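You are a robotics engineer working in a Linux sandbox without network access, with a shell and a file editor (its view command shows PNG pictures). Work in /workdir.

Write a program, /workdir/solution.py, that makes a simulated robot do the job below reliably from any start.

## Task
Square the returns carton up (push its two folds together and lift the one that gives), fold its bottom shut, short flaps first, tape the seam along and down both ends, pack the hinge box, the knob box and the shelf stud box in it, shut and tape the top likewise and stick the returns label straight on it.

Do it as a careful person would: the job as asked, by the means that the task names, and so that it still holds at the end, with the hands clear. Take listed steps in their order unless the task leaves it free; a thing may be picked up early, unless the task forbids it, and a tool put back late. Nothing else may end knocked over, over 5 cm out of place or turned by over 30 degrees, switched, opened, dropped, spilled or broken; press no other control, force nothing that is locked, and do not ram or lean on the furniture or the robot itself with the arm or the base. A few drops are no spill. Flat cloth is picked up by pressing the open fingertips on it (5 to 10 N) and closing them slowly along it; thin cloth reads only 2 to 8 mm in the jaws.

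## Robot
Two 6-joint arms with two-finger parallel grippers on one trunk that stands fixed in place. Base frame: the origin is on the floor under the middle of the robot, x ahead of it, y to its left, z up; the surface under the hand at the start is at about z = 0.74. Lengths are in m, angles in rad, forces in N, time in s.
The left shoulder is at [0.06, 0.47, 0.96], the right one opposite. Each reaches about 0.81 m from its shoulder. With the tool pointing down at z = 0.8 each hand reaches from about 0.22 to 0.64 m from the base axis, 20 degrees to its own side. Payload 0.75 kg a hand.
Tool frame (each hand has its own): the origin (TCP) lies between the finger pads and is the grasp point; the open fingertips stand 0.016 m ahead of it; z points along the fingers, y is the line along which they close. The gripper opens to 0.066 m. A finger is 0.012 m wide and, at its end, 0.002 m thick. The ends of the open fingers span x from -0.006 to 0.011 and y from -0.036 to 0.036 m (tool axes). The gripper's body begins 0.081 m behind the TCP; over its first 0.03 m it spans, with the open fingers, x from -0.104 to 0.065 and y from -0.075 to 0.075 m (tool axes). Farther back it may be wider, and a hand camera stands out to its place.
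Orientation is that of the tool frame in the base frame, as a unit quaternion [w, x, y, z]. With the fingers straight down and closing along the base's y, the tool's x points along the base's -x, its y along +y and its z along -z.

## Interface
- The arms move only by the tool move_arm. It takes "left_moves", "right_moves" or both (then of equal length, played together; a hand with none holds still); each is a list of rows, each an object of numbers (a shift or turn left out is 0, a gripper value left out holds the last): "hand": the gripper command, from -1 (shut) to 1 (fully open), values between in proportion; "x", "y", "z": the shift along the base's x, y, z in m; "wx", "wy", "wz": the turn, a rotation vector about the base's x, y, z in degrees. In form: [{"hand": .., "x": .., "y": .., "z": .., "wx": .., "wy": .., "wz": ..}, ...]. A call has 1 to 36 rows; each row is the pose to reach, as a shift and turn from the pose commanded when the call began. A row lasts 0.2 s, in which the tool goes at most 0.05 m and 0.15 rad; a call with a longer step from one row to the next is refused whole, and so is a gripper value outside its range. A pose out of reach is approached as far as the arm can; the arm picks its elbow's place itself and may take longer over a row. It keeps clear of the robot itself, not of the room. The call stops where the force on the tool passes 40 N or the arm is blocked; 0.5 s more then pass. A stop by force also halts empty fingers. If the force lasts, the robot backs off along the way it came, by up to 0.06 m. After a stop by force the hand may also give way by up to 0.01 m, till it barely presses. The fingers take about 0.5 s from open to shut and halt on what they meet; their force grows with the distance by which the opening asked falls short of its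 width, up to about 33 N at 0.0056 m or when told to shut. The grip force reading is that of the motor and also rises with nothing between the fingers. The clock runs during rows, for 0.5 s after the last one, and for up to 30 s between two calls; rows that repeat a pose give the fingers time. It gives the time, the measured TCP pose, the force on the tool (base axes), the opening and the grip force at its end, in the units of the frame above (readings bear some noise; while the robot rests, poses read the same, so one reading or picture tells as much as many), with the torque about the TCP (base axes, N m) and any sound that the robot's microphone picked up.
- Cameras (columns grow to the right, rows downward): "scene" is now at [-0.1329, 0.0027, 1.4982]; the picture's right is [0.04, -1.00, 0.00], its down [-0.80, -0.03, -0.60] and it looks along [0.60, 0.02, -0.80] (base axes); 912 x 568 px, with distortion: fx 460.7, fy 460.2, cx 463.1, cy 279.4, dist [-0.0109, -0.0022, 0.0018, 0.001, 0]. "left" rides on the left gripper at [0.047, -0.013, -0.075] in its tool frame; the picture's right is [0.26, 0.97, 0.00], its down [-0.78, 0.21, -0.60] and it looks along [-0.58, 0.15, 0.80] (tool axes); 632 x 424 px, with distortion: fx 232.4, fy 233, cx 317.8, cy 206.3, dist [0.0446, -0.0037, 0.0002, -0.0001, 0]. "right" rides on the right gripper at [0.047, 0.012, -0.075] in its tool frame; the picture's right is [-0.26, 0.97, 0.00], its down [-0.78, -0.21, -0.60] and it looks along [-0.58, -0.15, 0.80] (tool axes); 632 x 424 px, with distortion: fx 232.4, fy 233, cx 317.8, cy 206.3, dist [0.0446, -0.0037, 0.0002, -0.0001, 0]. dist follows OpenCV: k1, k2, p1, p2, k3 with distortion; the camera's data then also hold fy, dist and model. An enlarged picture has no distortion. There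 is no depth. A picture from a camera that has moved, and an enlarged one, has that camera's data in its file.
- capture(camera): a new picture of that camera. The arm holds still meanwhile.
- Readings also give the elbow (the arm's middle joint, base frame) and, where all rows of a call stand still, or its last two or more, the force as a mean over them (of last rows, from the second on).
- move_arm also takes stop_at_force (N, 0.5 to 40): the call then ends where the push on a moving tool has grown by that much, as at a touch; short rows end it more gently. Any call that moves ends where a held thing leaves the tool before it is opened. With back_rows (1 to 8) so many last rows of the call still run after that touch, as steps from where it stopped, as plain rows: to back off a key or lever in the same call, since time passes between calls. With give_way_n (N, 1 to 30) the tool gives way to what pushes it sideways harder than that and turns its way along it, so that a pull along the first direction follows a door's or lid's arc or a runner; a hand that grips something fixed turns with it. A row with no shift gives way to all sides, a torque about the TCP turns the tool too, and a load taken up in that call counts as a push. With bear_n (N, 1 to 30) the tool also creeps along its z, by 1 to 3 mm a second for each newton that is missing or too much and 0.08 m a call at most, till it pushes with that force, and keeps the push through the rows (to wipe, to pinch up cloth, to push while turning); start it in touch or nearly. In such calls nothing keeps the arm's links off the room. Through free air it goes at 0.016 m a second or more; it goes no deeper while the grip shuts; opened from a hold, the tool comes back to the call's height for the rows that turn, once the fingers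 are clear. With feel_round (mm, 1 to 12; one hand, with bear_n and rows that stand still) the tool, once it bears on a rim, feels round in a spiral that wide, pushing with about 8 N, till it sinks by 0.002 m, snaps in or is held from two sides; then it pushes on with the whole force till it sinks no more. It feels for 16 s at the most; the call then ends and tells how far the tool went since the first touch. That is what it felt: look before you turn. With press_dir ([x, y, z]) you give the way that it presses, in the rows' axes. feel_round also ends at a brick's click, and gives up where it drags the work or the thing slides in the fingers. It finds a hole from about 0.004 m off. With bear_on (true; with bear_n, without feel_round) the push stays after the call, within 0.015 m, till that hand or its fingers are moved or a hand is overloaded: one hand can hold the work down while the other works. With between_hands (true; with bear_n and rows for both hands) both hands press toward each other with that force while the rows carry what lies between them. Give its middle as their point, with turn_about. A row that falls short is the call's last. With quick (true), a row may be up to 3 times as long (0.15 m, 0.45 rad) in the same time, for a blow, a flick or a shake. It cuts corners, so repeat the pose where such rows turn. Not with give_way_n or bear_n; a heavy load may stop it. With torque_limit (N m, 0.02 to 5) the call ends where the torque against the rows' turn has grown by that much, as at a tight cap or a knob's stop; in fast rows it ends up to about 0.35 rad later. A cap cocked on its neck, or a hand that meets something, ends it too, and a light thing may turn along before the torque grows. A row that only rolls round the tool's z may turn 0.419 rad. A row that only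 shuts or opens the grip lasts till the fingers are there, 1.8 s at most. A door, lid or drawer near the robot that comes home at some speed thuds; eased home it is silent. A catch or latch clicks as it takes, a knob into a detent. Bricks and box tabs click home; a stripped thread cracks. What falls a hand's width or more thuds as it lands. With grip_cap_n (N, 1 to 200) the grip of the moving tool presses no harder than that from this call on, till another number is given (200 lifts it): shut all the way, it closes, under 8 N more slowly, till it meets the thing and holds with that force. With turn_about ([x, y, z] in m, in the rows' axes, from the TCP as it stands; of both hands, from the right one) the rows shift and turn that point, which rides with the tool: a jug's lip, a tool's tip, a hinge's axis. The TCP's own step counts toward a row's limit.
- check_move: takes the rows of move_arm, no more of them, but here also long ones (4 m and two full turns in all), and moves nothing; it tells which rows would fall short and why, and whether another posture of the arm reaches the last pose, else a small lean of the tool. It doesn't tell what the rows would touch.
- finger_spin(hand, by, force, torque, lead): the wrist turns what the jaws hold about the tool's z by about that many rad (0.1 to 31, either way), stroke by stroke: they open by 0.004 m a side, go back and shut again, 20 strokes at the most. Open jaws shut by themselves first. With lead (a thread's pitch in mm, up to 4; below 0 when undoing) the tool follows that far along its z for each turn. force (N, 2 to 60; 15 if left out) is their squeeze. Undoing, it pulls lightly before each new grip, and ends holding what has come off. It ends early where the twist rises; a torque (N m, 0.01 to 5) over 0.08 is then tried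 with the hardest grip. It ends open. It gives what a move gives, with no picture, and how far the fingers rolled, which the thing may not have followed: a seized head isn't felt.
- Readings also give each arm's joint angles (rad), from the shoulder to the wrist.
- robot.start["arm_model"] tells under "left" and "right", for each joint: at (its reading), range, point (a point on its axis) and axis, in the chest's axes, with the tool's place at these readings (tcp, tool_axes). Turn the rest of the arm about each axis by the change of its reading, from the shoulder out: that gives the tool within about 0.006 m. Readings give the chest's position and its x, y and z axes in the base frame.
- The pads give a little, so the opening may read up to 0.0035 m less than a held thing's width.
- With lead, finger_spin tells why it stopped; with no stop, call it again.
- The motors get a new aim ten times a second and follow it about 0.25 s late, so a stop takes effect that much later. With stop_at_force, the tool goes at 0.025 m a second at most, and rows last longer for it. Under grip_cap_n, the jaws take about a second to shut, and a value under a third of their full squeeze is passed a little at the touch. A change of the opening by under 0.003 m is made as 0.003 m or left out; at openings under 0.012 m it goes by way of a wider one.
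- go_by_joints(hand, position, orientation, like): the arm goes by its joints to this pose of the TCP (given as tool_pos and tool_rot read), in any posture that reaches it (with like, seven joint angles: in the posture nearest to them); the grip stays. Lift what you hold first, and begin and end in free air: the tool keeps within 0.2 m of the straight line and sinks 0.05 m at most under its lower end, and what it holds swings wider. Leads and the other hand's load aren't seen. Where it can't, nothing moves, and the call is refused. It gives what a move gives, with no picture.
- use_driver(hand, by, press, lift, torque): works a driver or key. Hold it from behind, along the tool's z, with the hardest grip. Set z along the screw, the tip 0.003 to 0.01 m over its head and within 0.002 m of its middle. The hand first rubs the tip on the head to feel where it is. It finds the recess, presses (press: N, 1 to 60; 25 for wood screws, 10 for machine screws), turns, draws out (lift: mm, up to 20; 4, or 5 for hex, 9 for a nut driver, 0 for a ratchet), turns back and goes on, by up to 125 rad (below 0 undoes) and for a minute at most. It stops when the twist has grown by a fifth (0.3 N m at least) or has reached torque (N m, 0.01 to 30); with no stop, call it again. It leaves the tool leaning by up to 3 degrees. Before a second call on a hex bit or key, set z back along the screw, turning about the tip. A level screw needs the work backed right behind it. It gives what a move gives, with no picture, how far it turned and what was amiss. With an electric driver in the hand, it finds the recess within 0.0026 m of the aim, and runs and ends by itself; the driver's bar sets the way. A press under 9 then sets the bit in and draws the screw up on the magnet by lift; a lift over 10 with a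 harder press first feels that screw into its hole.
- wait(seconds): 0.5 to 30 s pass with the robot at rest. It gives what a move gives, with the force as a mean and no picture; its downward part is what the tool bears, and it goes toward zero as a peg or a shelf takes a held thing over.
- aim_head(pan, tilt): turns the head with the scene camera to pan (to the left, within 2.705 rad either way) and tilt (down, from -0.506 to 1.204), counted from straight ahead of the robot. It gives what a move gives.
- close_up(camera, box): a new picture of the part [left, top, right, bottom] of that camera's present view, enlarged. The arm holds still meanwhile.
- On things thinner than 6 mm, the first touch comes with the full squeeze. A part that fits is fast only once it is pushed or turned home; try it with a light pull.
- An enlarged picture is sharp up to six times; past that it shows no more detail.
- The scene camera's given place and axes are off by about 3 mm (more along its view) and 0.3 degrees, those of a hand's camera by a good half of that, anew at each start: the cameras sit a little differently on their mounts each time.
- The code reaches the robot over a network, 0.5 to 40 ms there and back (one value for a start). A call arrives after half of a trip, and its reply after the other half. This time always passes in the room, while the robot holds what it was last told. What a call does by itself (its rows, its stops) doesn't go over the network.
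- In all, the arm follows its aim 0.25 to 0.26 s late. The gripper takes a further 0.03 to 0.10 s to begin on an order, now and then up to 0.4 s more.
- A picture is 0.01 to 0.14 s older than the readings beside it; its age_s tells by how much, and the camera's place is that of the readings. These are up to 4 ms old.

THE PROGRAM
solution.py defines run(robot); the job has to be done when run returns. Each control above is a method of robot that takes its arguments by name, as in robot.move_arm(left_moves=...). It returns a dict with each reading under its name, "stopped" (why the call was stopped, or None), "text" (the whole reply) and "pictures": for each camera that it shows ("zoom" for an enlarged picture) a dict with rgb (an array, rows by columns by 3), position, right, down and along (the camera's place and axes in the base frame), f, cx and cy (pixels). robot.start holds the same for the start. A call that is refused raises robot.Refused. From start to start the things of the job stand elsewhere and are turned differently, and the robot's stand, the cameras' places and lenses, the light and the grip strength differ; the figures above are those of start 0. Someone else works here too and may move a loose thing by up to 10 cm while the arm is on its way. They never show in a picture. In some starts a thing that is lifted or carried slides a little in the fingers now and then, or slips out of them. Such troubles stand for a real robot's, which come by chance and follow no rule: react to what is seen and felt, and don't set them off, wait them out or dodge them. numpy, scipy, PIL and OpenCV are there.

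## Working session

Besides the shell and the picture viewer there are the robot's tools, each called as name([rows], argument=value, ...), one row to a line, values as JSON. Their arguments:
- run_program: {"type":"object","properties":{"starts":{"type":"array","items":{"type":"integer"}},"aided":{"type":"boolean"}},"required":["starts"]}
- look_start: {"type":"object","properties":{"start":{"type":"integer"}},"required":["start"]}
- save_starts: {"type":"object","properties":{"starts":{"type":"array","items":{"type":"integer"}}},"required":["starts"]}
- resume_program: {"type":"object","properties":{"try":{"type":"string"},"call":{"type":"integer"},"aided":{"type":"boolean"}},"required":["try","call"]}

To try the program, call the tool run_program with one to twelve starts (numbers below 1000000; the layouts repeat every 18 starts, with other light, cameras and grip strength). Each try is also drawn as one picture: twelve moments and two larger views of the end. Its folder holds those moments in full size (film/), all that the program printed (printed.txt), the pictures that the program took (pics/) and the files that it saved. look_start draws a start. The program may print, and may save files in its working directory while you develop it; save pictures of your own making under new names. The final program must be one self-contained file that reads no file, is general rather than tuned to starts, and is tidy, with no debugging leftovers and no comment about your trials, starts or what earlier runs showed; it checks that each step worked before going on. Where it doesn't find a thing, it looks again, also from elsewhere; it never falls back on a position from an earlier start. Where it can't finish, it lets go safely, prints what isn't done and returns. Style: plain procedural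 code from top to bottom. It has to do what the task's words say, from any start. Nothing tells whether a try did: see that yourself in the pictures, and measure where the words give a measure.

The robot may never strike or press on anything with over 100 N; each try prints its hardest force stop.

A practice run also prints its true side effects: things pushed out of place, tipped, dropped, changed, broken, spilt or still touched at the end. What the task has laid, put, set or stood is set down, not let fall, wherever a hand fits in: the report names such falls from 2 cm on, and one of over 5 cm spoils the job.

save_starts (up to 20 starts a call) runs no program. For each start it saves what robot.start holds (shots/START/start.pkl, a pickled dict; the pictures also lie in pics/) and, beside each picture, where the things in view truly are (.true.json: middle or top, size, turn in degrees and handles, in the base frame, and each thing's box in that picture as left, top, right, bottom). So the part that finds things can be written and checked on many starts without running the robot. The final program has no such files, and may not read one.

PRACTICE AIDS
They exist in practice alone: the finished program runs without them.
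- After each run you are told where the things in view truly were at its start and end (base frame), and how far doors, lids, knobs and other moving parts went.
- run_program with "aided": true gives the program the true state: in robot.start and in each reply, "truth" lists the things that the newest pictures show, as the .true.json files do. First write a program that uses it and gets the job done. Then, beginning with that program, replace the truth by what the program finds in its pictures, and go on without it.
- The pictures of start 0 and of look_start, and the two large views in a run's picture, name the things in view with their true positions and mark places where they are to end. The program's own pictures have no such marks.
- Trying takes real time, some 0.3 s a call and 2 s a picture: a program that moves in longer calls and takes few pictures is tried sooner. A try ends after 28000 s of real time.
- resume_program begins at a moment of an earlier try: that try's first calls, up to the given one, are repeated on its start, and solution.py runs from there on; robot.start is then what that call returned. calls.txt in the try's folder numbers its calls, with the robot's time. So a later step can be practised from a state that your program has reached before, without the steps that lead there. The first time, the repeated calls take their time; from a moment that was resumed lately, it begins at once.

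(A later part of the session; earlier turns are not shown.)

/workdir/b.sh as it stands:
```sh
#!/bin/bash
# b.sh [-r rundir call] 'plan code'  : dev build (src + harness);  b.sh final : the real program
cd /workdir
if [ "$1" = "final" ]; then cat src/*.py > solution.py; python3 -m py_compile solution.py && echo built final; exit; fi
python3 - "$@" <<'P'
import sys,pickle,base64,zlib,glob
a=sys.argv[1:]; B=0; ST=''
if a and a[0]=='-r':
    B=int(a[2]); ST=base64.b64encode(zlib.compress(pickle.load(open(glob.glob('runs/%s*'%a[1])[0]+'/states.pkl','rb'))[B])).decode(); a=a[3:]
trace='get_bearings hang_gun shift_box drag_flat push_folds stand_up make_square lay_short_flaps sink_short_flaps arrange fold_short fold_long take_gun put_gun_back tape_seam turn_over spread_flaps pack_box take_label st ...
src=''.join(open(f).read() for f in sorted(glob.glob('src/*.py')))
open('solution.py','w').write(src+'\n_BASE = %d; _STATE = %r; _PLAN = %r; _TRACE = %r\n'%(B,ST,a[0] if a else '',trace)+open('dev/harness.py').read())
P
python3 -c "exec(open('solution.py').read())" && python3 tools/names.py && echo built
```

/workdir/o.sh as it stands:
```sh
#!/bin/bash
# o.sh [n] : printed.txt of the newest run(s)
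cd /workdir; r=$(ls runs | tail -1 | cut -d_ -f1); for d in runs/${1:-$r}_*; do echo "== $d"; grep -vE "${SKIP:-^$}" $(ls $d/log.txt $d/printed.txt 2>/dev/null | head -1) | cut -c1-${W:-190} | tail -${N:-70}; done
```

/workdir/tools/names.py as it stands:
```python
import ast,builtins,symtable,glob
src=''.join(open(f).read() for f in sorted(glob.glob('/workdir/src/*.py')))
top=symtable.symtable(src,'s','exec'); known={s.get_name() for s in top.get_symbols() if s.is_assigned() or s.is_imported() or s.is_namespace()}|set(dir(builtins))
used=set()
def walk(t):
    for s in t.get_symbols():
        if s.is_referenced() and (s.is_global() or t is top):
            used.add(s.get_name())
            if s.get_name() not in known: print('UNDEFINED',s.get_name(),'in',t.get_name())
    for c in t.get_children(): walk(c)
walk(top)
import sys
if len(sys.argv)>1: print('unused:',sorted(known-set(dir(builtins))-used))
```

run_program(starts=[1,2,3,4,5,6], aided=true)

```text
start 1: the program ran to its end; ended at 216 s after 196 calls; force stops 3, the hardest at 53 N; side effects: none; picture: runs/105_start1/film.png
truly, at the start (base frame, m): returns carton middle [0.434, -0.083, 0.742], turned -79.0 degrees; hinge box middle [0.262, 0.247, 0.759], turned 177.0 degrees; returns carton inside top [0.39, -0.092, 0.818], turned -79.0 degrees; knob box middle [0.282, 0.078, 0.759], turned 100.0 degrees; shelf stud box middle [0.428, 0.098, 0.754], turned -31.0 degrees; returns label middle [0.401, 0.24, 0.815], turned -64.0 degrees; returns carton left bottom flap middle [0.344, -0.065, 0.748], turned to 0.0 degrees (shut 90.0, open 0.0); returns carton front bottom flap middle [0.347, -0.1, 0.742], turned to 0.0 degrees (shut 90.0, open 0.0); returns carton left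 wall middle [0.427, -0.049, 0.748], turned to 2.0 degrees (shut 90.0, open 0.0); returns carton back bottom flap middle [0.375, -0.247, 0.751], turned to 0.0 degrees (shut 90.0, open 0.0); label feeder middle [0.424, 0.252, 0.777], turned -64.0 degrees; returns carton back wall middle [0.462, -0.23, 0.751], turned to 178.0 degrees (shut 90.0, open 0.0); returns carton left top flap middle [0.511, -0.032, 0.748], turned to 0.0 degrees (shut 90.0, open 0.0); returns carton front top flap middle [0.521, -0.066, 0.742], turned to 0.0 degrees (shut 90.0, open 0.0); returns carton back top flap middle [0.55, -0.213, 0.751], turned to 0.0 degrees (shut 90.0, open 0.0); leaflet middle [0.72, -0.114, 0.873], turned -78.0 degrees
truly, at the end (base frame, m): returns carton middle [0.434, -0.083, 0.742], turned -79.0 degrees; hinge box middle [0.262, 0.247, 0.759], turned 177.0 degrees; returns carton inside top [0.39, -0.092, 0.818], turned -79.0 degrees; knob box middle [0.28, 0.073, 0.759], turned 101.0 degrees; shelf stud box middle [0.428, 0.098, 0.754], turned -31.0 degrees; returns label middle [0.401, 0.24, 0.815], turned -64.0 degrees; blue tape gun middle [0.496, -0.549, 0.769], turned 15.0 degrees
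truly, parts that move: returns carton left bottom flap turns from 90 (shut) to 0 (open) degrees: 0 at the start, 0 to 0 on the way, 0 at the end; returns carton front bottom flap turns from 90 (shut) to 0 (open) degrees: 0 at the start, 0 to 0 on the way, 0 at the end; returns carton left wall turns from 90 (shut) to 0 (open) degrees: 2 at the start, 2 to 2 on the way, 2 at the end; returns carton back bottom flap turns from 90 (shut) to 0 (open) degrees: 0 at the start, 0 to 0 on the way, 0 at the end; returns carton back wall turns from 90 (shut) to 0 (open) degrees: 178 at the start, 178 to 178 on the way, 178 at the end; returns carton left top flap turns from 90 (shut) to 0 (open) degrees: 0 at the start, 0 to 0 on the way, 0 at the end; returns carton front top flap turns from 90 (shut) to 0 (open) degrees: 0 at the start, 0 to 0 on the way, 0 at the end; returns carton back top flap turns from 90 (shut) to 0 (open) degrees: 0 at the start, 0 to 0 on the way, 0 at the end
   STOP #81 stopped in row 1 (left hand): the force on the tool passed its limit at 42 N (the readings are from after the stop); the commanded pose is
Trying again, because the knob box has slipped
   STOP #128 stopped in row 1 (left hand): the force on the tool passed its limit at 53 N (the readings are from after the stop); the commanded pose i
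Trying again, because the knob box has slipped
   STOP #173 stopped in row 1 (left hand): the force on the tool passed its limit at 51 N (the readings are from after the stop); the commanded pose i
Stopped, because the knob box has slipped. Not done: clearing the table, squaring the carton up, folding its bottom shut, taping its bottom, packing t

start 2: the program ran to its end; ended at 865 s after 683 calls; force stops 1, the hardest at 43 N; side effects: none; picture: runs/105_start2/film.png
truly, at the start (base frame, m): returns carton middle [0.482, -0.081, 0.742], turned -95.0 degrees; hinge box middle [0.424, 0.277, 0.759], turned 153.0 degrees; returns carton inside top [0.437, -0.078, 0.818], turned -95.0 degrees; knob box middle [0.405, 0.121, 0.759], turned -10.0 degrees; shelf stud box middle [0.553, 0.091, 0.754], turned 23.0 degrees; returns label middle [0.602, 0.258, 0.815], turned -66.0 degrees; returns carton back bottom flap middle [0.381, -0.223, 0.751], turned to 0.0 degrees (shut 90.0, open 0.0); returns carton front bottom flap middle [0.393, -0.074, 0.742], turned to 0.0 degrees (shut 90.0, open 0.0); returns carton left bottom flap middle [0.4, -0.039, 0.748], turned to 0.0 degrees (shut 90.0, open 0.0); returns carton back wall middle [0.469, -0.231, 0.751], turned to 178.0 degrees (shut 90.0, open 0.0); returns carton left wall middle [0.485, -0.046, 0.748], turned to 2.0 degrees (shut 90.0, open 0.0); label feeder middle [0.626, 0.268, 0.777], turned -66.0 degrees; returns carton back top flap middle [0.558, -0.238, 0.751], turned to 0.0 degrees (shut 90.0, open 0.0); returns carton left top flap middle [0.569, -0.053, 0.748], turned to 0.0 degrees (shut 90.0, open 0.0); returns carton front top flap middle [0.57, -0.088, 0.742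], turned to 0.0 degrees (shut 90.0, open 0.0)
truly, at the end (base frame, m): returns carton middle [0.49, 0.02, 0.866], turned 158.0 degrees; hinge box middle [0.425, 0.339, 0.759], turned 29.0 degrees; returns carton inside top [0.461, -0.052, 0.911], turned 158.0 degrees; knob box middle [0.349, 0.419, 0.759], turned -150.0 degrees; shelf stud box middle [0.547, 0.399, 0.754], turned -60.0 degrees; returns label middle [0.602, 0.258, 0.815], turned -66.0 degrees; blue tape gun middle [0.492, -0.46, 0.769], turned 3.0 degrees
truly, parts that move: returns carton back bottom flap turns from 90 (shut) to 0 (open) degrees: 0 at the start, -8.7 to 90.4 on the way, 90.3 at the end; returns carton front bottom flap turns from 90 (shut) to 0 (open) degrees: 0 at the start, -0.8 to 90.4 on the way, 90 at the end; returns carton left bottom flap turns from 90 (shut) to 0 (open) degrees: 0 at the start, -10.3 to 149.7 on the way, 90.3 at the end; returns carton back wall turns from 90 (shut) to 0 (open) degrees: 178 at the start, 45 to 178 on the way, 92.2 at the end; returns carton left wall turns from 90 (shut) to 0 (open) degrees: 2 at the start, 2 to 135 on the way, 87.8 at the end; returns carton back top flap turns from 90 (shut) to 0 (open) degrees: 0 at the start, -0.8 to 10.9 on the way, 0.5 at the end; returns carton left top flap turns from 90 (shut) to 0 (open) degrees: 0 at the start, -1.8 to 0 on the way, -1.2 at the end; returns carton front top flap turns from 90 (shut) to 0 (open) degrees: 0 at the start, -7.3 to 4 on the way, -0 at the end
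   STOP #272 stopped in row 3 (left hand): the force on the tool passed its limit at 43 N (the readings are from after the stop); the commanded pose i
Trying again, because the long flaps do not come down
   STOP #645 stopped in row 2 (right hand): the arm was blocked; the commanded pose is now the measured one
Trying again, because the tape gun has slipped or caught
   STOP #647 stopped in row 5 (right hand): the arm was blocked; the commanded pose is now the measured one
Trying again, because a finger has landed on the tape gun
Stopped, because a finger has landed on the tape gun. Not done: taping its bottom, packing the boxes, folding its top shut, taping its top, labelling

start 3: the program ran to its end; ended at 291 s after 233 calls; force stops 3, the hardest at 43 N; side effects: none; picture: runs/105_start3/film.png
truly, at the start (base frame, m): returns carton middle [0.389, -0.041, 0.742], turned -114.0 degrees; hinge box middle [0.442, 0.133, 0.759], turned -9.0 degrees; returns carton inside top [0.348, -0.023, 0.818], turned -114.0 degrees; knob box middle [0.26, 0.187, 0.759], turned -75.0 degrees; shelf stud box middle [0.32, 0.311, 0.754], turned -73.0 degrees; returns label middle [0.451, 0.263, 0.815], turned -75.0 degrees; label feeder middle [0.476, 0.269, 0.777], turned -75.0 degrees; returns carton left wall middle [0.403, -0.008, 0.748], turned to 2.0 degrees (shut 90.0, open 0.0); returns carton left bottom flap middle [0.326, 0.026, 0.748], turned to 0.0 degrees (shut 90.0, open 0.0); returns carton front bottom flap middle [0.308, -0.005, 0.742], turned to 0.0 degrees (shut 90.0, open 0.0); returns carton back wall middle [0.329, -0.178, 0.751], turned to 178.0 degrees (shut 90.0, open 0.0); returns carton back bottom flap middle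 [0.247, -0.142, 0.751], turned to 0.0 degrees (shut 90.0, open 0.0); returns carton left top flap middle [0.481, -0.043, 0.748], turned to 0.0 degrees (shut 90.0, open 0.0); returns carton front top flap middle [0.47, -0.077, 0.742], turned to 0.0 degrees (shut 90.0, open 0.0); returns carton back top flap middle [0.41, -0.214, 0.751], turned to 0.0 degrees (shut 90.0, open 0.0); leaflet middle [0.702, -0.026, 0.873], turned -94.0 degrees
truly, at the end (base frame, m): hinge box middle [0.591, 0.373, 0.759], turned 119.0 degrees; returns carton inside top [0.348, -0.023, 0.818], turned -114.0 degrees; knob box middle [0.261, 0.183, 0.759], turned -75.0 degrees; shelf stud box middle [0.369, 0.379, 0.754], turned -150.0 degrees; returns label middle [0.451, 0.263, 0.815], turned -75.0 degrees; blue tape gun middle [0.355, -0.405, 0.769], turned -1.0 degrees
truly, parts that move: returns carton left wall turns from 90 (shut) to 0 (open) degrees: 2 at the start, 2 to 2 on the way, 2 at the end; returns carton left bottom flap turns from 90 (shut) to 0 (open) degrees: 0 at the start, 0 to 0 on the way, 0 at the end; returns carton front bottom flap turns from 90 (shut) to 0 (open) degrees: 0 at the start, 0 to 0 on the way, 0 at the end; returns carton back wall turns from 90 (shut) to 0 (open) degrees: 178 at the start, 178 to 178 on the way, 178 at the end; returns carton back bottom flap turns from 90 (shut) to 0 (open) degrees: 0 at the start, 0 to 0 on the way, 0 at the end; returns carton left top flap turns from 90 (shut) to 0 (open) degrees: 0 at the start, 0 to 0 on the way, 0 at the end; returns carton front top flap turns from 90 (shut) to 0 (open) degrees: 0 at the start, 0 to 0 on the way, 0 at the end; returns carton back top flap turns from 90 (shut) to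 0 (open) degrees: 0 at the start, 0 to 0 on the way, 0 at the end
   STOP #127 stopped in row 1 (left hand): the force on the tool passed its limit at 43 N (the readings are from after the stop); the commanded pose i
Trying again, because the knob box has slipped
   STOP #169 stopped in row 1 (left hand): the force on the tool passed its limit at 43 N (the readings are from after the stop); the commanded pose i
Trying again, because the knob box has slipped
   STOP #213 stopped in row 1 (left hand): the force on the tool passed its limit at 40 N (the readings are from after the stop); the commanded pose i
Stopped, because the knob box has slipped. Not done: clearing the table, squaring the carton up, folding its bottom shut, taping its bottom, packing t

start 4: the program ran to its end; ended at 651 s after 515 calls; force stops 0; side effects: rt carton left bottom is still touched; rt carton back bottom is still touched; rt gun is still touched; picture: runs/105_start4/film.png
truly, at the start (base frame, m): hinge box middle [0.503, 0.21, 0.759], turned -86.0 degrees; returns carton inside top [0.389, -0.153, 0.818], turned -91.0 degrees; knob box middle [0.385, 0.104, 0.759], turned 10.0 degrees; shelf stud box middle [0.616, 0.061, 0.754], turned -178.0 degrees; returns label middle [0.605, 0.189, 0.815], turned -106.0 degrees; returns carton left bottom flap middle [0.349, -0.117, 0.748], turned to 0.0 degrees (shut 90.0, open 0.0); returns carton front bottom flap middle [0.345, -0.152, 0.742], turned to 0.0 degrees (shut 90.0, open 0.0); returns carton left wall middle [0.434, -0.118, 0.748], turned to 2.0 degrees (shut 90.0, open 0.0); returns carton back bottom flap middle [0.343, -0.302, 0.751], turned to 0.0 degrees (shut 90.0, open 0.0); returns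 carton left top flap middle [0.519, -0.12, 0.748], turned to 0.0 degrees (shut 90.0, open 0.0); returns carton front top flap middle [0.523, -0.155, 0.742], turned to 0.0 degrees (shut 90.0, open 0.0); returns carton back wall middle [0.432, -0.303, 0.751], turned to 178.0 degrees (shut 90.0, open 0.0); returns carton back top flap middle [0.52, -0.305, 0.751], turned to 0.0 degrees (shut 90.0, open 0.0)
truly, at the end (base frame, m): returns carton middle [0.411, -0.065, 0.866], turned -21.0 degrees; hinge box middle [0.503, 0.21, 0.759], turned -86.0 degrees; returns carton inside top [0.438, 0.006, 0.911], turned -21.0 degrees; knob box middle [0.346, 0.262, 0.759], turned 29.0 degrees; returns label middle [0.605, 0.189, 0.815], turned -106.0 degrees; returns carton front bottom flap middle [0.414, -0.057, 0.954], turned to 13.8 degrees (shut 90.0, open 0.0); blue tape gun middle [0.606, -0.114, 1.104], turned 138.0 degrees; returns carton left bottom flap middle [0.372, 0.03, 0.911], turned to 93.2 degrees (shut 90.0, open 0.0); returns carton back bottom flap middle [0.458, 0.04, 0.917], turned to 90.3 degrees (shut 90.0, open 0.0); returns carton left wall middle [0.337, 0.046, 0.866], turned to 87.5 degrees (shut 90.0, open 0.0); returns carton right bottom flap middle [0.511, -0.02, 0.912], turned to 91.4 degrees (shut 90.0, open 0.0); returns carton back wall middle [0.472, 0.076, 0.866], turned to 92.5 degrees (shut 90.0, open 0.0); returns carton front top flap middle [0.411, -0.064, 0.778], turned to 3.1 degrees (shut 90.0, open 0.0); returns carton right wall middle [0.546, -0.035, 0.866], turned to 87.5 degrees (shut 90.0, open 0.0); returns carton left top flap middle [0.336, 0.046, 0.781], turned to -1.3 degrees (shut 90.0, open 0.0); returns carton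 back top flap middle [0.473, 0.079, 0.778], turned to -5.0 degrees (shut 90.0, open 0.0)
truly, parts that move: returns carton left bottom flap turns from 90 (shut) to 0 (open) degrees: 0 at the start, -8.3 to 142.4 on the way, 93.2 at the end; returns carton front bottom flap turns from 90 (shut) to 0 (open) degrees: 0 at the start, 0 to 44.4 on the way, 13.8 at the end; returns carton left wall turns from 90 (shut) to 0 (open) degrees: 2 at the start, 2 to 135 on the way, 87.5 at the end; returns carton back bottom flap turns from 90 (shut) to 0 (open) degrees: 0 at the start, -8.1 to 90.4 on the way, 90.3 at the end; returns carton left top flap turns from 90 (shut) to 0 (open) degrees: 0 at the start, -1.3 to 0 on the way, -1.3 at the end; returns carton front top flap turns from 90 (shut) to 0 (open) degrees: 0 at the start, -2.5 to 5 on the way, 3.1 at the end; returns carton back wall turns from 90 (shut) to 0 (open) degrees: 178 at the start, 45 to 178 on the way, 92.5 at the end; returns carton back top flap turns from 90 (shut) to 0 (open) degrees: 0 at the start, -5 to 6 on the way, -5 at the end
ValueError: max() iterable argument is empty

start 5: the program ran to its end; ended at 767 s after 602 calls; force stops 0; side effects: none; picture: runs/105_start5/film.png
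truly, at the start (base frame, m): hinge box middle [0.448, 0.242, 0.759], turned 179.0 degrees; returns carton inside top [0.463, -0.145, 0.818], turned -100.0 degrees; knob box middle [0.351, 0.072, 0.759], turned 33.0 degrees; shelf stud box middle [0.526, 0.04, 0.754], turned 158.0 degrees; returns label middle [0.585, 0.174, 0.815], turned -97.0 degrees; returns carton left bottom flap middle [0.429, -0.103, 0.748], turned to 0.0 degrees (shut 90.0, open 0.0); returns carton front bottom flap middle [0.419, -0.137, 0.742], turned to 0.0 degrees (shut 90.0, open 0.0); returns carton back bottom flap middle [0.394, -0.285, 0.751], turned to 0.0 degrees (shut 90.0, open 0.0); returns carton left wall middle [0.513, -0.118, 0.748], turned to 2.0 degrees (shut 90.0, open 0.0); returns carton right bottom flap middle [0.392, -0.32, 0.744], turned to -0.0 degrees (shut 90.0, open 0.0); returns carton back wall middle [0.482, -0.3, 0.751], turned to 178.0 degrees (shut 90.0, open 0.0); returns carton left top flap middle [0.596, -0.132, 0.748], turned to 0.0 degrees (shut 90.0, open 0.0); returns carton front top flap middle [0.594, -0.167, 0.742], turned to 0.0 degrees (shut 90.0, open 0.0); returns carton back top flap middle [0.569, -0.315, 0.751], turned to 0.0 degrees (shut 90.0, open 0.0)
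truly, at the end (base frame, m): returns carton middle [0.479, 0.027, 0.866], turned 164.0 degrees; hinge box middle [0.441, 0.31, 0.759], turned 28.0 degrees; returns carton inside top [0.458, -0.047, 0.911], turned 164.0 degrees; knob box middle [0.343, 0.372, 0.759], turned -150.0 degrees; shelf stud box middle [0.589, 0.331, 0.754], turned 90.0 degrees; returns label middle [0.585, 0.174, 0.815], turned -97.0 degrees; blue tape gun middle [0.523, -0.562, 0.769], turned 35.0 degrees
truly, parts that move: returns carton left bottom flap turns from 90 (shut) to 0 (open) degrees: 0 at the start, -10.7 to 150 on the way, 91 at the end; returns carton front bottom flap turns from 90 (shut) to 0 (open) degrees: 0 at the start, -1 to 90.5 on the way, 90.2 at the end; returns carton back bottom flap turns from 90 (shut) to 0 (open) degrees: 0 at the start, -10.1 to 90.4 on the way, 90.4 at the end; returns carton left wall turns from 90 (shut) to 0 (open) degrees: 2 at the start, 2 to 135 on the way, 88.2 at the end; returns carton right bottom flap turns from 90 (shut) to 0 (open) degrees: -0 at the start, -8.6 to 152.2 on the way, 92 at the end; returns carton back wall turns from 90 (shut) to 0 (open) degrees: 178 at the start, 45 to 178 on the way, 91.8 at the end; returns carton left top flap turns from 90 (shut) to 0 (open) degrees: 0 at the start, -1.4 to 0 on the way, -1.2 at the end; returns carton front top flap turns from 90 (shut) to 0 (open) degrees: 0 at the start, -16.7 to 2.8 on the way, -2.2 at the end
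Trying again, because a long flap has sprung up
Trying again, because the carton has been moved
   STOP #564 stopped in row 11 (right hand): the arm was blocked; the commanded pose is now the measured one
Trying again, because the tape gun has slipped or caught
   STOP #566 stopped in row 5 (right hand): the arm was blocked; the commanded pose is now the measured one
Trying again, because a finger has landed on the tape gun
Stopped, because a finger has landed on the tape gun. Not done: taping its bottom, packing the boxes, folding its top shut, taping its top, labelling

start 6: the program ran to its end; ended at 152 s after 131 calls; force stops 1, the hardest at 41 N; side effects: none; picture: runs/105_start6/film.png
truly, at the start (base frame, m): returns carton middle [0.424, -0.061, 0.742], turned -84.0 degrees; hinge box middle [0.448, 0.281, 0.759], turned -33.0 degrees; returns carton inside top [0.38, -0.066, 0.818], turned -84.0 degrees; knob box middle [0.37, 0.113, 0.759], turned 163.0 degrees; shelf stud box middle [0.526, 0.162, 0.754], turned 54.0 degrees; returns label middle [0.557, 0.31, 0.815], turned -95.0 degrees; returns carton front bottom flap middle [0.336, -0.071, 0.742], turned to 0.0 degrees (shut 90.0, open 0.0); returns carton left bottom flap middle [0.336, -0.036, 0.748], turned to 0.0 degrees (shut 90.0, open 0.0); returns carton left wall middle [0.42, -0.026, 0.748], turned to 2.0 degrees (shut 90.0, open 0.0); returns carton back bottom flap middle [0.353, -0.22, 0.751], turned to 0.0 degrees (shut 90.0, open 0.0); label feeder middle [0.583, 0.308, 0.777], turned -95.0 degrees; returns carton back wall middle [0.441, -0.21, 0.751], turned to 178.0 degrees (shut 90.0, open 0.0); returns carton left top flap middle [0.504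, -0.017, 0.748], turned to 0.0 degrees (shut 90.0, open 0.0); returns carton front top flap middle [0.512, -0.051, 0.742], turned to 0.0 degrees (shut 90.0, open 0.0); returns carton back top flap middle [0.529, -0.2, 0.751], turned to 0.0 degrees (shut 90.0, open 0.0); blue tape gun middle [0.436, -0.401, 0.769], turned 14.0 degrees
truly, at the end (base frame, m): returns carton middle [0.424, -0.061, 0.742], turned -84.0 degrees; hinge box middle [0.448, 0.281, 0.759], turned -33.0 degrees; returns carton inside top [0.38, -0.066, 0.818], turned -84.0 degrees; knob box middle [0.4, 0.152, 0.759], turned 160.0 degrees; shelf stud box middle [0.526, 0.162, 0.754], turned 54.0 degrees; returns label middle [0.557, 0.31, 0.815], turned -95.0 degrees; blue tape gun middle [0.436, -0.401, 0.769], turned 14.0 degrees
truly, parts that move: returns carton front bottom flap turns from 90 (shut) to 0 (open) degrees: 0 at the start, 0 to 0 on the way, 0 at the end; returns carton left bottom flap turns from 90 (shut) to 0 (open) degrees: 0 at the start, 0 to 0 on the way, 0 at the end; returns carton left wall turns from 90 (shut) to 0 (open) degrees: 2 at the start, 2 to 2 on the way, 2 at the end; returns carton back bottom flap turns from 90 (shut) to 0 (open) degrees: 0 at the start, 0 to 0 on the way, 0 at the end; returns carton back wall turns from 90 (shut) to 0 (open) degrees: 178 at the start, 178 to 178 on the way, 178 at the end; returns carton left top flap turns from 90 (shut) to 0 (open) degrees: 0 at the start, 0 to 0 on the way, 0 at the end; returns carton front top flap turns from 90 (shut) to 0 (open) degrees: 0 at the start, 0 to 0 on the way, 0 at the end; returns carton back top flap turns from 90 (shut) to 0 (open) degrees: 0 at the start, 0 to 0 on the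 way, 0 at the end
   STOP #79 stopped in row 1 (left hand): the force on the tool passed its limit at 41 N (the readings are from after the stop); the commanded pose is
Trying again, because the knob box has slipped
   STOP #112 stopped in row 3 (left hand): the held thing left the tool; the commanded pose is now the measured one
Trying again, because the knob box has slipped
   MOVED #122 knob box [32. 37.  0.] -2 hand 0.06
Stopped, because the knob box is not under the hand. Not done: clearing the table, squaring the carton up, folding its bottom shut, taping its bottom,
```

```bash
cd /workdir; for d in runs/105_*; do echo "== $d"; grep -E "^Try|^Stop|^The|STOP|MOVED|SHORT|Error|SOUND" $d/log.txt | cut -c1-140; grep MARK $d/log.txt | tail -1 | cut -c1-140; done
```

```text
== runs/105_start1
   STOP #81 stopped in row 1 (left hand): the force on the tool passed its limit at 42 N (the readings are from after the stop); the command
Trying again, because the knob box has slipped
   STOP #128 stopped in row 1 (left hand): the force on the tool passed its limit at 53 N (the readings are from after the stop); the comman
Trying again, because the knob box has slipped
   STOP #173 stopped in row 1 (left hand): the force on the tool passed its limit at 51 N (the readings are from after the stop); the comman
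Stopped, because the knob box has slipped. Not done: clearing the table, squaring the carton up, folding its bottom shut, taping its bottom,
MARK 57 get_bearings t=57 real=70  
== runs/105_start2
   STOP #272 stopped in row 3 (left hand): the force on the tool passed its limit at 43 N (the readings are from after the stop); the comman
Trying again, because the long flaps do not come down
   SHORT #520 left hand out of reach, approached as far as the arm can: row 1 (row 1: the arm can't take that pose from this posture; short 
   STOP #645 stopped in row 2 (right hand): the arm was blocked; the commanded pose is now the measured one
Trying again, because the tape gun has slipped or caught
   STOP #647 stopped in row 5 (right hand): the arm was blocked; the commanded pose is now the measured one
Trying again, because a finger has landed on the tape gun
Stopped, because a finger has landed on the tape gun. Not done: taping its bottom, packing the boxes, folding its top shut, taping its top, 
MARK 654 put_gun_back t=827 real=965 w87.8 bb=90 fb=90 lb=90 
== runs/105_start3
   STOP #127 stopped in row 1 (left hand): the force on the tool passed its limit at 43 N (the readings are from after the stop); the comman
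Trying again, because the knob box has slipped
   STOP #169 stopped in row 1 (left hand): the force on the tool passed its limit at 43 N (the readings are from after the stop); the comman
Trying again, because the knob box has slipped
   STOP #213 stopped in row 1 (left hand): the force on the tool passed its limit at 40 N (the readings are from after the stop); the comman
Stopped, because the knob box has slipped. Not done: clearing the table, squaring the carton up, folding its bottom shut, taping its bottom,
MARK 104 shift_box t=121 real=128  
== runs/105_start4
ValueError: max() iterable argument is empty
MARK 514 error t=650 real=699 O[0.442 0.005 0.866] y-21.0 t[-0. -0. -1.] th87.5 bb=90 bt=-5 fb=14 ft=3 lb=93 rb=91 
== runs/105_start5
Trying again, because a long flap has sprung up
Trying again, because the carton has been moved
   STOP #564 stopped in row 11 (right hand): the arm was blocked; the commanded pose is now the measured one
Trying again, because the tape gun has slipped or caught
   STOP #566 stopped in row 5 (right hand): the arm was blocked; the commanded pose is now the measured one
Trying again, because a finger has landed on the tape gun
Stopped, because a finger has landed on the tape gun. Not done: taping its bottom, packing the boxes, folding its top shut, taping its top, 
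MARK 573 put_gun_back t=730 real=843 O[ 0.456 -0.046  0.866] y164.0 t[-0. -0. -1.] th88.2 bb=90 fb=90 lb=91 rb=92 
== runs/105_start6
   STOP #79 stopped in row 1 (left hand): the force on the tool passed its limit at 41 N (the readings are from after the stop); the command
Trying again, because the knob box has slipped
   STOP #112 stopped in row 3 (left hand): the held thing left the tool; the commanded pose is now the measured one
Trying again, because the knob box has slipped
   MOVED #122 knob box [32. 37.  0.] -2 hand 0.06
Stopped, because the knob box is not under the hand. Not done: clearing the table, squaring the carton up, folding its bottom shut, taping i
MARK 56 get_bearings t=56 real=73  
```

```bash
cd /workdir && sed -n '/get_bearings/,/Trying/p' runs/105_start1/log.txt | cut -c1-170; sed -n 57,82p runs/105_start1/calls.txt | tr '\n' ';'; cp solution.py dev/sol105.py; ./b.sh -r 105_start1 57 'plan_work()
V["verbose"]=1
shift_box("knob box")'
```

```text
MARK 57 get_bearings t=57 real=70  
   knob box #58 [0.284 0.076] -81 err [ 2. -2.] -0.7
   took knob box -81 16 #68 l[0.28  0.081 0.805] lag[ 6 -8 11] F[ 0  0 -3] o44 r[ 0.283 -0.622  1.033] lag[-2 -3 -3] F[ 4 -1  1] o66
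      box-tip [ 6. -4. -6.] 2
   STOP #81 stopped in row 1 (left hand): the force on the tool passed its limit at 42 N (the readings are from after the stop); the commanded pose is now the measured on
Trying again, because the knob box has slipped
57 57.6 s close_up;58 60.0 s close_up;59 64.4 s move_arm;60 65.2 s move_arm;61 65.9 s move_arm;62 66.0 s capture;63 66.7 s move_arm;64 67.7 s move_arm;65 67.7 s capture;66 69.1 s move_arm;67 71.8 s move_arm;68 73.0 s move_arm;69 75.9 s move_arm;70 76.8 s move_arm;71 77.8 s move_arm;72 78.5 s move_arm;73 79.2 s move_arm;74 80.0 s move_arm;75 80.7 s move_arm;76 81.5 s move_arm;77 82.3 s move_arm;78 83.1 s move_arm;79 83.8 s move_arm;80 84.5 s move_arm;81 85.6 s move_arm;82 87.6 s wait;built
```

resume_program(try="105_start1", call=57, aided=true)

```text
start 1: the program ran to its end; ended at 84 s after 23 calls; force stops 1, the hardest at 41 N; side effects: rt knobs is still touched; picture: runs/106_start1/film.png
truly, at the start (base frame, m): returns carton middle [0.434, -0.083, 0.742], turned -79.0 degrees; hinge box middle [0.262, 0.247, 0.759], turned 177.0 degrees; returns carton inside top [0.39, -0.092, 0.818], turned -79.0 degrees; knob box middle [0.282, 0.078, 0.759], turned 100.0 degrees; shelf stud box middle [0.428, 0.098, 0.754], turned -31.0 degrees; returns label middle [0.401, 0.24, 0.815], turned -64.0 degrees; returns carton left bottom flap middle [0.344, -0.065, 0.748], turned to 0.0 degrees (shut 90.0, open 0.0); returns carton front bottom flap middle [0.347, -0.1, 0.742], turned to 0.0 degrees (shut 90.0, open 0.0); returns carton left wall middle [0.427, -0.049, 0.748], turned to 2.0 degrees (shut 90.0, open 0.0); returns carton back bottom flap middle [0.375, -0.247, 0.751], turned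 to 0.0 degrees (shut 90.0, open 0.0); label feeder middle [0.424, 0.252, 0.777], turned -64.0 degrees; returns carton back wall middle [0.462, -0.23, 0.751], turned to 178.0 degrees (shut 90.0, open 0.0); returns carton left top flap middle [0.511, -0.032, 0.748], turned to 0.0 degrees (shut 90.0, open 0.0); returns carton front top flap middle [0.521, -0.066, 0.742], turned to 0.0 degrees (shut 90.0, open 0.0); returns carton back top flap middle [0.55, -0.213, 0.751], turned to 0.0 degrees (shut 90.0, open 0.0); leaflet middle [0.72, -0.114, 0.873], turned -78.0 degrees
truly, at the end (base frame, m): returns carton middle [0.434, -0.083, 0.742], turned -79.0 degrees; hinge box middle [0.262, 0.247, 0.759], turned 177.0 degrees; returns carton inside top [0.39, -0.092, 0.818], turned -79.0 degrees; knob box middle [0.282, 0.36, 0.759], turned 90.0 degrees; shelf stud box middle [0.428, 0.098, 0.754], turned -31.0 degrees; returns label middle [0.401, 0.24, 0.815], turned -64.0 degrees; label feeder middle [0.424, 0.252, 0.777], turned -64.0 degrees; blue tape gun middle [0.496, -0.549, 0.769], turned 15.0 degrees; returns carton left bottom flap middle [0.344, -0.065, 0.748], turned to 0.0 degrees (shut 90.0, open 0.0); returns carton left wall middle [0.427, -0.049, 0.748], turned to 2.0 degrees (shut 90.0, open 0.0); returns carton left top flap middle [0.511, -0.032, 0.748], turned to 0.0 degrees (shut 90.0, open 0.0)
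truly, parts that move: returns carton left bottom flap turns from 90 (shut) to 0 (open) degrees: 0 at the start, 0 to 0 on the way, 0 at the end; returns carton front bottom flap turns from 90 (shut) to 0 (open) degrees: 0 at the start, 0 to 0 on the way, 0 at the end; returns carton left wall turns from 90 (shut) to 0 (open) degrees: 2 at the start, 2 to 2 on the way, 2 at the end; returns carton back bottom flap turns from 90 (shut) to 0 (open) degrees: 0 at the start, 0 to 0 on the way, 0 at the end; returns carton back wall turns from 90 (shut) to 0 (open) degrees: 178 at the start, 178 to 178 on the way, 178 at the end; returns carton left top flap turns from 90 (shut) to 0 (open) degrees: 0 at the start, 0 to 0 on the way, 0 at the end; returns carton front top flap turns from 90 (shut) to 0 (open) degrees: 0 at the start, 0 to 0 on the way, 0 at the end; returns carton back top flap turns from 90 (shut) to 0 (open) degrees: 0 at the start, 0 to 0 on the way, 0 at the end
   STOP #79 stopped in row 1 (left hand): the force on the tool passed its limit at 41 N (the readings are from after the stop); the commanded pose is
    raise RuntimeError(trouble)
RuntimeError: the knob box has slipped
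```

```bash
cd /workdir && N=40 SKIP='^  File|^    [a-z~]' ./o.sh | sed 's/ r\[.*//'
```

```text
== runs/106_start1
   knob box #58 [0.284 0.076] -81 err [ 2. -2.] -0.5
    #60 l[0.286 0.068 0.832] lag[ 1 -8  0] F[-2  3  2] o66
    #62 l[0.287 0.068 0.817] lag[ 2  0 -4] F[1 0 2] o66
    #63 l[0.286 0.072 0.81 ] lag[ 2  1 -4] F[0 0 1] o66
    #65 l[0.286 0.073 0.772] lag[ 2 -1 -6] F[0 0 1] o66
    #66 l[0.286 0.074 0.771] lag[ 2 -2 -5] F[-1 -1  3] o44
    #67 l[0.281 0.079 0.804] lag[ 7 -8 12] F[ 0  0 -4] o44
   took knob box -81 16 #67 l[0.281 0.079 0.804] lag[ 7 -8 12] F[ 0  0 -4] o44
      box-tip [ 8. -3. -5.] 2
    #69 l[0.286 0.349 0.797] lag[-1  1 -9] F[0 1 0] o44
    #70 l[0.284 0.351 0.788] lag[-1  1 -8] F[1 0 1] o44
    #71 l[0.284 0.351 0.783] lag[-1  0 -7] F[ 1  0 -1] o44
    #72 l[0.284 0.352 0.779] lag[-1  0 -7] F[0 0 1] o44
    #73 l[0.285 0.352 0.776] lag[-1  0 -8] F[0 0 0] o44
    #74 l[0.285 0.352 0.773] lag[ -1   0 -10] F[-1  3 10] o44
    #75 l[0.285 0.351 0.771] lag[ -1   1 -11] F[-2  3 15] o44
    #76 l[0.285 0.351 0.767] lag[ -1   1 -11] F[-1  2 16] o44
    #77 l[0.285 0.351 0.763] lag[ -1   1 -11] F[-2  0 16] o44
    #78 l[0.285 0.351 0.758] lag[ -1   1 -10] F[-1 -1 16] o44
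   STOP #79 stopped in row 1 (left hand): the force on the tool passed its limit at 41 N (the readings are from after the stop); the commanded pose is now the measured one
    #79 l[0.285 0.351 0.758] lag[0 0 0] F[ 1 -2  2] o44
RuntimeError: the knob box has slipped

   at error #79 l[0.285 0.351 0.758] lag[0 0 0] F[ 1 -2  2] o44
MARK 79 error t=84 real=26 O[ 0.448 -0.157  0.746] y-79.0 t[ 1.   0.2 -0. ] th2.0 
```

```bash
cd /workdir && for s in 4 2 5; do echo == $s; grep -vE "^    #|sight|choose|gun by hand|^   gun |MARK [0-9]* (take_gun|put_gun)" runs/105_start$s/log.txt | sed -n '/sink_short/,$p' | grep -v "^  File\|^    [a-z~]" | sed 's/O\[.*th/th/; s/real=[0-9]*//' | cut -c1-130 | head -64; done
```

```text
== 4
MARK 433 sink_short_flaps t=563  th89.3 lb=86 rb=92 
   carton #434 [ 0.404 -0.052] -91.1 [ 6.  2. 90. 89.] m0.95 err [-1.  0.] -0.1  th89.3 lb=86 rb=92 
   carton #439 [ 0.461 -0.01 ] -42.4 [ 1.  1. 92. 92.] m0.94 err [-1.  2.] 0.6  th87.4 lb=86 rb=92 
   carton #445 [ 0.432 -0.05 ] -22.8 [ 0. -1. 89. 91.] m0.94 err [ 1. -0.] 0.2  th87.4 lb=86 rb=92 
MARK 445 arrange t=583  th87.4 lb=86 rb=92 
   carton #446 [ 0.431 -0.05 ] -22.9 [ 0. -1. 88. 92.] m0.94 err [ 0. -0.] 0.1  th87.4 lb=86 rb=92 
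   raised flap False  th90.8 bb=90 fb=14 lb=93 rb=91 
   carton #464 [0.449 0.011] -18.6 [] m0.88 err [-1.  1.] 0.4  th90.8 bb=90 fb=14 lb=93 rb=91 
MARK 464 fold_long t=600  th90.8 bb=90 fb=14 lb=93 rb=91 
   rolled #510 roller [ 54.  -2. -18.] lag [-11.   5.  -8.] F[7. 5. 6.] o26
       ~~~~~^^^^^^^^^^^^^^^^^^^^^^^^^^^^^^^^^^^^^^^^^^^^^^^^^^^^^^^^^^^^^^^^^^^^^^^^^^^^^^^^^^^^^^^
                   ~~~^^^^^^^^^^^^^^^^^^^^^^^^^
ValueError: max() iterable argument is empty

   at error #514 l[ 0.379 -0.036  0.93 ] lag[-13  -1 -18] F[ 1  2 15] o33 r[ 0.599 -0.114  1.144] lag[-5  4 26] F[ 8  2 -4] o22
MARK 514 error t=650  th87.5 bb=90 bt=-5 fb=14 ft=3 lb=93 rb=91 
== 2
MARK 246 sink_short_flaps t=349  th89.1 lb=91 rb=92 
   carton #247 [ 0.397 -0.047] -89.1 [-0.  2. 90. 92.] m0.94 err [2. 2.] -0.1  th89.1 lb=91 rb=92 
   carton #252 [ 0.445 -0.029] -47.1 [ 1.  2. 90. 90.] m0.95 err [ 3. -1.] -0.1  th88.8 lb=91 rb=92 
   carton #258 [ 0.423 -0.041] -24.5 [-2.  2. 86. 93.] m0.96 err [0. 2.] 0.5  th87.4 lb=91 rb=92 
MARK 258 arrange t=368  th87.4 lb=91 rb=92 
   carton #259 [ 0.423 -0.041] -24.6 [-1.  2. 86. 92.] m0.96 err [0. 2.] 0.4  th87.4 lb=91 rb=92 
   STOP #272 stopped in row 3 (left hand): the force on the tool passed its limit at 43 N (the readings are from after the stop); 
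Trying again, because the long flaps do not come down
   carton #279 [ 0.439 -0.01 ] -24.1 [41. 44. 87. 90.] m0.94   
MARK 279 arrange t=393   
   carton #280 [ 0.44 -0.01] -23.7 [41. 44. 88. 90.] m0.94   
   raised flap False  th87.9 bb=83 fb=90 ft=3 lb=91 rb=92 
   carton #297 [ 0.443 -0.007] -23.7 [] m0.93 err [1. 4.] 0.3  th87.9 bb=83 fb=90 ft=3 lb=91 rb=92 
MARK 297 fold_long t=414  th87.9 bb=83 fb=90 ft=3 lb=91 rb=92 
   rolled #341 roller [ 80.   1. -22.] lag [-2.  2.  1.] F[4. 4. 3.] o25
   carton #344 [ 0.443 -0.008] -24.2 [] m0.94 err [1. 3.] -0.2  th87.9 bb=90 fb=90 lb=91 rb=92 
   tape #345 .......### near wall False
   rolled #385 roller [-6. -2.  5.] lag [-28.   5.  -8.] F[6. 3. 6.] o23
   carton #388 [ 0.443 -0.008] -24.2 [] m0.93 err [1. 3.] -0.2  th87.9 bb=90 fb=90 lb=91 rb=92 
   tape #389 ....###### near wall False
   wall done
   carton #418 [ 0.441 -0.003] -20.1 [] m0.97   
   tape #419 ....###### near wall False
   carton #420 [ 0.44  -0.003] -20.2 [] m0.97   
   carton #425 [0.443 0.014] -45.8 [] m0.95 err [1. 2.] -0.8  th87.9 bb=90 fb=90 lb=91 rb=91 
   carton #431 [ 0.463 -0.014] -132.9 [] m0.96 err [-1.  1.] 0.1  th87.9 bb=90 fb=90 lb=91 rb=91 
   carton #437 [ 0.416 -0.03 ] -200.5 [] m0.97 err [-1.  2.] 0.5  th87.9 bb=90 fb=90 lb=91 rb=91 
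MARK 437 arrange t=567  th87.9 bb=90 fb=90 lb=91 rb=91 
   carton #438 [ 0.417 -0.03 ] -20.6 [] m0.97 err [-0.  1.] 0.4  th87.9 bb=90 fb=90 lb=91 rb=91 
   rolled #494 roller [16. -0. -2.] lag [-5.  1. -9.] F[4. 3. 5.] o24
   carton #497 [ 0.418 -0.031] -20.2 [] m0.94 err [1. 0.] 0.8  th87.9 bb=90 fb=90 lb=91 rb=91 
   tape #498 #.######## near wall True
   wall done
   SHORT #520 left hand out of reach, approached as far as the arm can: row 1 (row 1: the arm can't take that pose from this postu
   carton #525 [ 0.415 -0.022] -15.4 [] m0.97   
   tape #526 ########## near wall True
   carton #527 [ 0.415 -0.022] -15.4 [] m0.97   
   carton #533 [0.419 0.003] -47.4 [] m0.95 err [1. 1.] -0.4  th87.9 bb=90 fb=90 lb=91 rb=91 
   carton #539 [ 0.437 -0.023] -133.3 [] m0.96 err [-1.  1.] -0.3  th87.9 bb=90 fb=90 lb=91 rb=91 
   carton #545 [ 0.445 -0.042] -201.1 [] m0.93 err [2. 1.] 0.9  th87.9 bb=90 fb=90 lb=91 rb=91 
MARK 545 arrange t=695  th87.9 bb=90 fb=90 lb=91 rb=91 
   carton #547 [ 0.444 -0.042] -20.9 [] m0.93   
   tape #548 ########## near wall False
   carton #549 [ 0.444 -0.042] -21.0 [] m0.93   
   carton #554 [ 0.443 -0.032] -46.3 [] m0.92 err [1. 1.] -0.3  th87.9 bb=90 fb=90 lb=91 rb=91 
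   carton #560 [ 0.476 -0.07 ] -133.1 [] m0.93 err [-0.  2.] -0.1  th87.8 bb=90 fb=90 lb=90 rb=91 
   carton #566 [ 0.477 -0.049] -195.4 [] m0.95 err [ 1. -0.] 0.6  th87.8 bb=90 fb=90 lb=90 rb=91 
   carton #572 [ 0.478 -0.053] -199.4 [] m0.95 err [1. 1.] 0.6  th87.8 bb=90 fb=90 lb=90 rb=91 
   carton #578 [ 0.478 -0.054] -198.5 [] m0.95 err [ 2. -1.] 1.5  th87.8 bb=90 fb=90 lb=90 rb=91 
   carton #584 [ 0.479 -0.056] -198.2 [] m0.95 err [ 1. -0.] 0.8  th87.8 bb=90 fb=90 lb=90 rb=91 
   carton #590 [ 0.48  -0.051] -197.5 [] m0.95 err [ 3. -1.] 1.5  th87.8 bb=90 fb=90 lb=90 rb=91 
   carton #595 [ 0.48  -0.056] -200.2 [] m0.95 err [0. 1.] 0.8  th87.8 bb=90 fb=90 lb=90 rb=91 
MARK 595 arrange t=758  th87.8 bb=90 fb=90 lb=90 rb=91 
   carton #596 [ 0.48  -0.056] -20.2 [] m0.95 err [0. 0.] 0.8  th87.8 bb=90 fb=90 lb=90 rb=91 
   STOP #645 stopped in row 2 (right hand): the arm was blocked; the commanded pose is now the measured one
Trying again, because the tape gun has slipped or caught
   STOP #647 stopped in row 5 (right hand): the arm was blocked; the commanded pose is now the measured one
Trying again, because a finger has landed on the tape gun
Stopped, because a finger has landed on the tape gun. Not done: taping its bottom, packing the boxes, folding its top shut, taping
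== 5
MARK 237 sink_short_flaps t=346  th89.8 lb=91 rb=93 
   carton #238 [ 0.403 -0.06 ] -88.9 [ 1. -7. 90. 91.] m0.97 err [3. 5.] 0.1  th89.8 lb=91 rb=93 
   carton #243 [ 0.414 -0.048] -51.0 [ 2. -1. 86. 90.] m0.97 err [1. 5.] 0.0  th89.9 lb=91 rb=92 
   carton #249 [ 0.417 -0.055] -19.8 [-1. -1. 88. 90.] m0.94 err [5. 4.] 1.2  th87.4 lb=91 rb=92 
MARK 249 arrange t=365  th87.4 lb=91 rb=92 
   carton #250 [ 0.418 -0.055] -19.9 [-1. -1. 88. 89.] m0.94 err [6. 4.] 1.1  th87.4 lb=91 rb=92 
   raised flap True  th92.4 bb=86 fb=33 lb=93 rb=92 
Trying again, because a long flap has sprung up
   carton #274 [ 0.419 -0.042] -13.3 [35. 50. 87. 82.] m0.90   
   carton #280 [ 0.421 -0.038] -15.0 [33. 49. 86. 87.] m0.91 err [-1.  4.] 1.0  th90.6 bb=48 fb=30 lb=91 rb=92 
   carton #285 [ 0.424 -0.037] -17.7 [33. 50. 88. 89.] m0.90 err [0. 4.] 0.3  th89.6 bb=48 fb=30 lb=91 rb=92 
MARK 285 arrange t=410  th89.6 bb=48 fb=30 lb=91 rb=92 
   carton #286 [ 0.425 -0.036] -17.7 [33. 50. 89. 91.] m0.90 err [1. 4.] 0.3  th89.6 bb=48 fb=30 lb=91 rb=92 
   raised flap False  th88.3 bb=80 fb=90 lb=92 rb=92 
   carton #304 [ 0.434 -0.026] -13.8 [] m0.91 err [1. 4.] 1.2  th88.3 bb=80 fb=90 lb=92 rb=92 
MARK 304 fold_long t=428  th88.3 bb=80 fb=90 lb=92 rb=92 
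   rolled #356 roller [-4. -1. -2.] lag [ -6.   3. -14.] F[6. 3. 8.] o23
   carton #359 [ 0.435 -0.026] -14.2 [] m0.91 err [2. 5.] 0.8  th88.3 bb=80 fb=90 lb=94 rb=92 
   tape #360 .#......## near wall False
   rolled #392 roller [-4. -2.  7.] lag [-6.  8.  4.] F[6. 3. 1.] o22
   carton #395 [ 0.435 -0.026] -13.9 [] m0.92 err [2. 4.] 1.1  th88.3 bb=86 fb=90 lb=94 rb=92 
   tape #396 .#..###### near wall False
   wall done
   carton #427 [ 0.431 -0.015] -9.8 [] m0.93   
   tape #428 ....###### near wall False
   carton #429 [ 0.43  -0.015] -10.0 [] m0.93   
   carton #435 [ 0.435 -0.009] -46.8 [] m0.93 err [-0.  4.] -0.8  th88.2 bb=86 fb=90 lb=94 rb=92 
   carton #441 [ 0.446 -0.021] -133.7 [] m0.95 err [-1.  7.] -0.7  th88.2 bb=86 fb=90 lb=93 rb=92 
Trying again, because the carton has been moved
   carton #456 [ 0.462 -0.046] -191.1 [] m0.94 err [1. 6.] -0.1  th88.2 bb=86 fb=90 lb=93 rb=92 
   carton #462 [ 0.468 -0.05 ] -198.8 [] m0.96 err [2. 6.] 0.2  th88.2 bb=86 fb=90 lb=93 rb=92 
   carton #468 [ 0.468 -0.047] -196.7 [] m0.96 err [2. 6.] 0.3  th88.2 bb=86 fb=90 lb=93 rb=92 
   carton #474 [ 0.468 -0.05 ] -197.4 [] m0.96 err [2. 5.] 0.6  th88.2 bb=86 fb=90 lb=92 rb=92 
   carton #480 [ 0.471 -0.048] -196.4 [] m0.96 err [3. 5.] 0.6  th88.2 bb=86 fb=90 lb=92 rb=92 
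   carton #486 [ 0.471 -0.046] -197.1 [] m0.96 err [3. 5.] 0.9  th88.2 bb=86 fb=90 lb=92 rb=92 
MARK 486 arrange t=634  th88.2 bb=86 fb=90 lb=92 rb=92 
   carton #487 [ 0.471 -0.046] -17.1 [] m0.96 err [3. 5.] 0.9  th88.2 bb=86 fb=90 lb=92 rb=92 
   rolled #545 roller [16.  1. 10.] lag [-1.  4. -1.] F[4. 3. 5.] o22
   carton #548 [ 0.47  -0.048] -16.7 [] m0.88 err [2. 4.] 1.3  th88.2 bb=90 fb=90 lb=91 rb=92 
   tape #549 #.#.###### near wall False
   STOP #564 stopped in row 11 (right hand): the arm was blocked; the commanded pose is now the measured one
Trying again, because the tape gun has slipped or caught
   STOP #566 stopped in row 5 (right hand): the arm was blocked; the commanded pose is now the measured one
Trying again, because a finger has landed on the tape gun
Stopped, because a finger has landed on the tape gun. Not done: taping its bottom, packing the boxes, folding its top shut, taping
```

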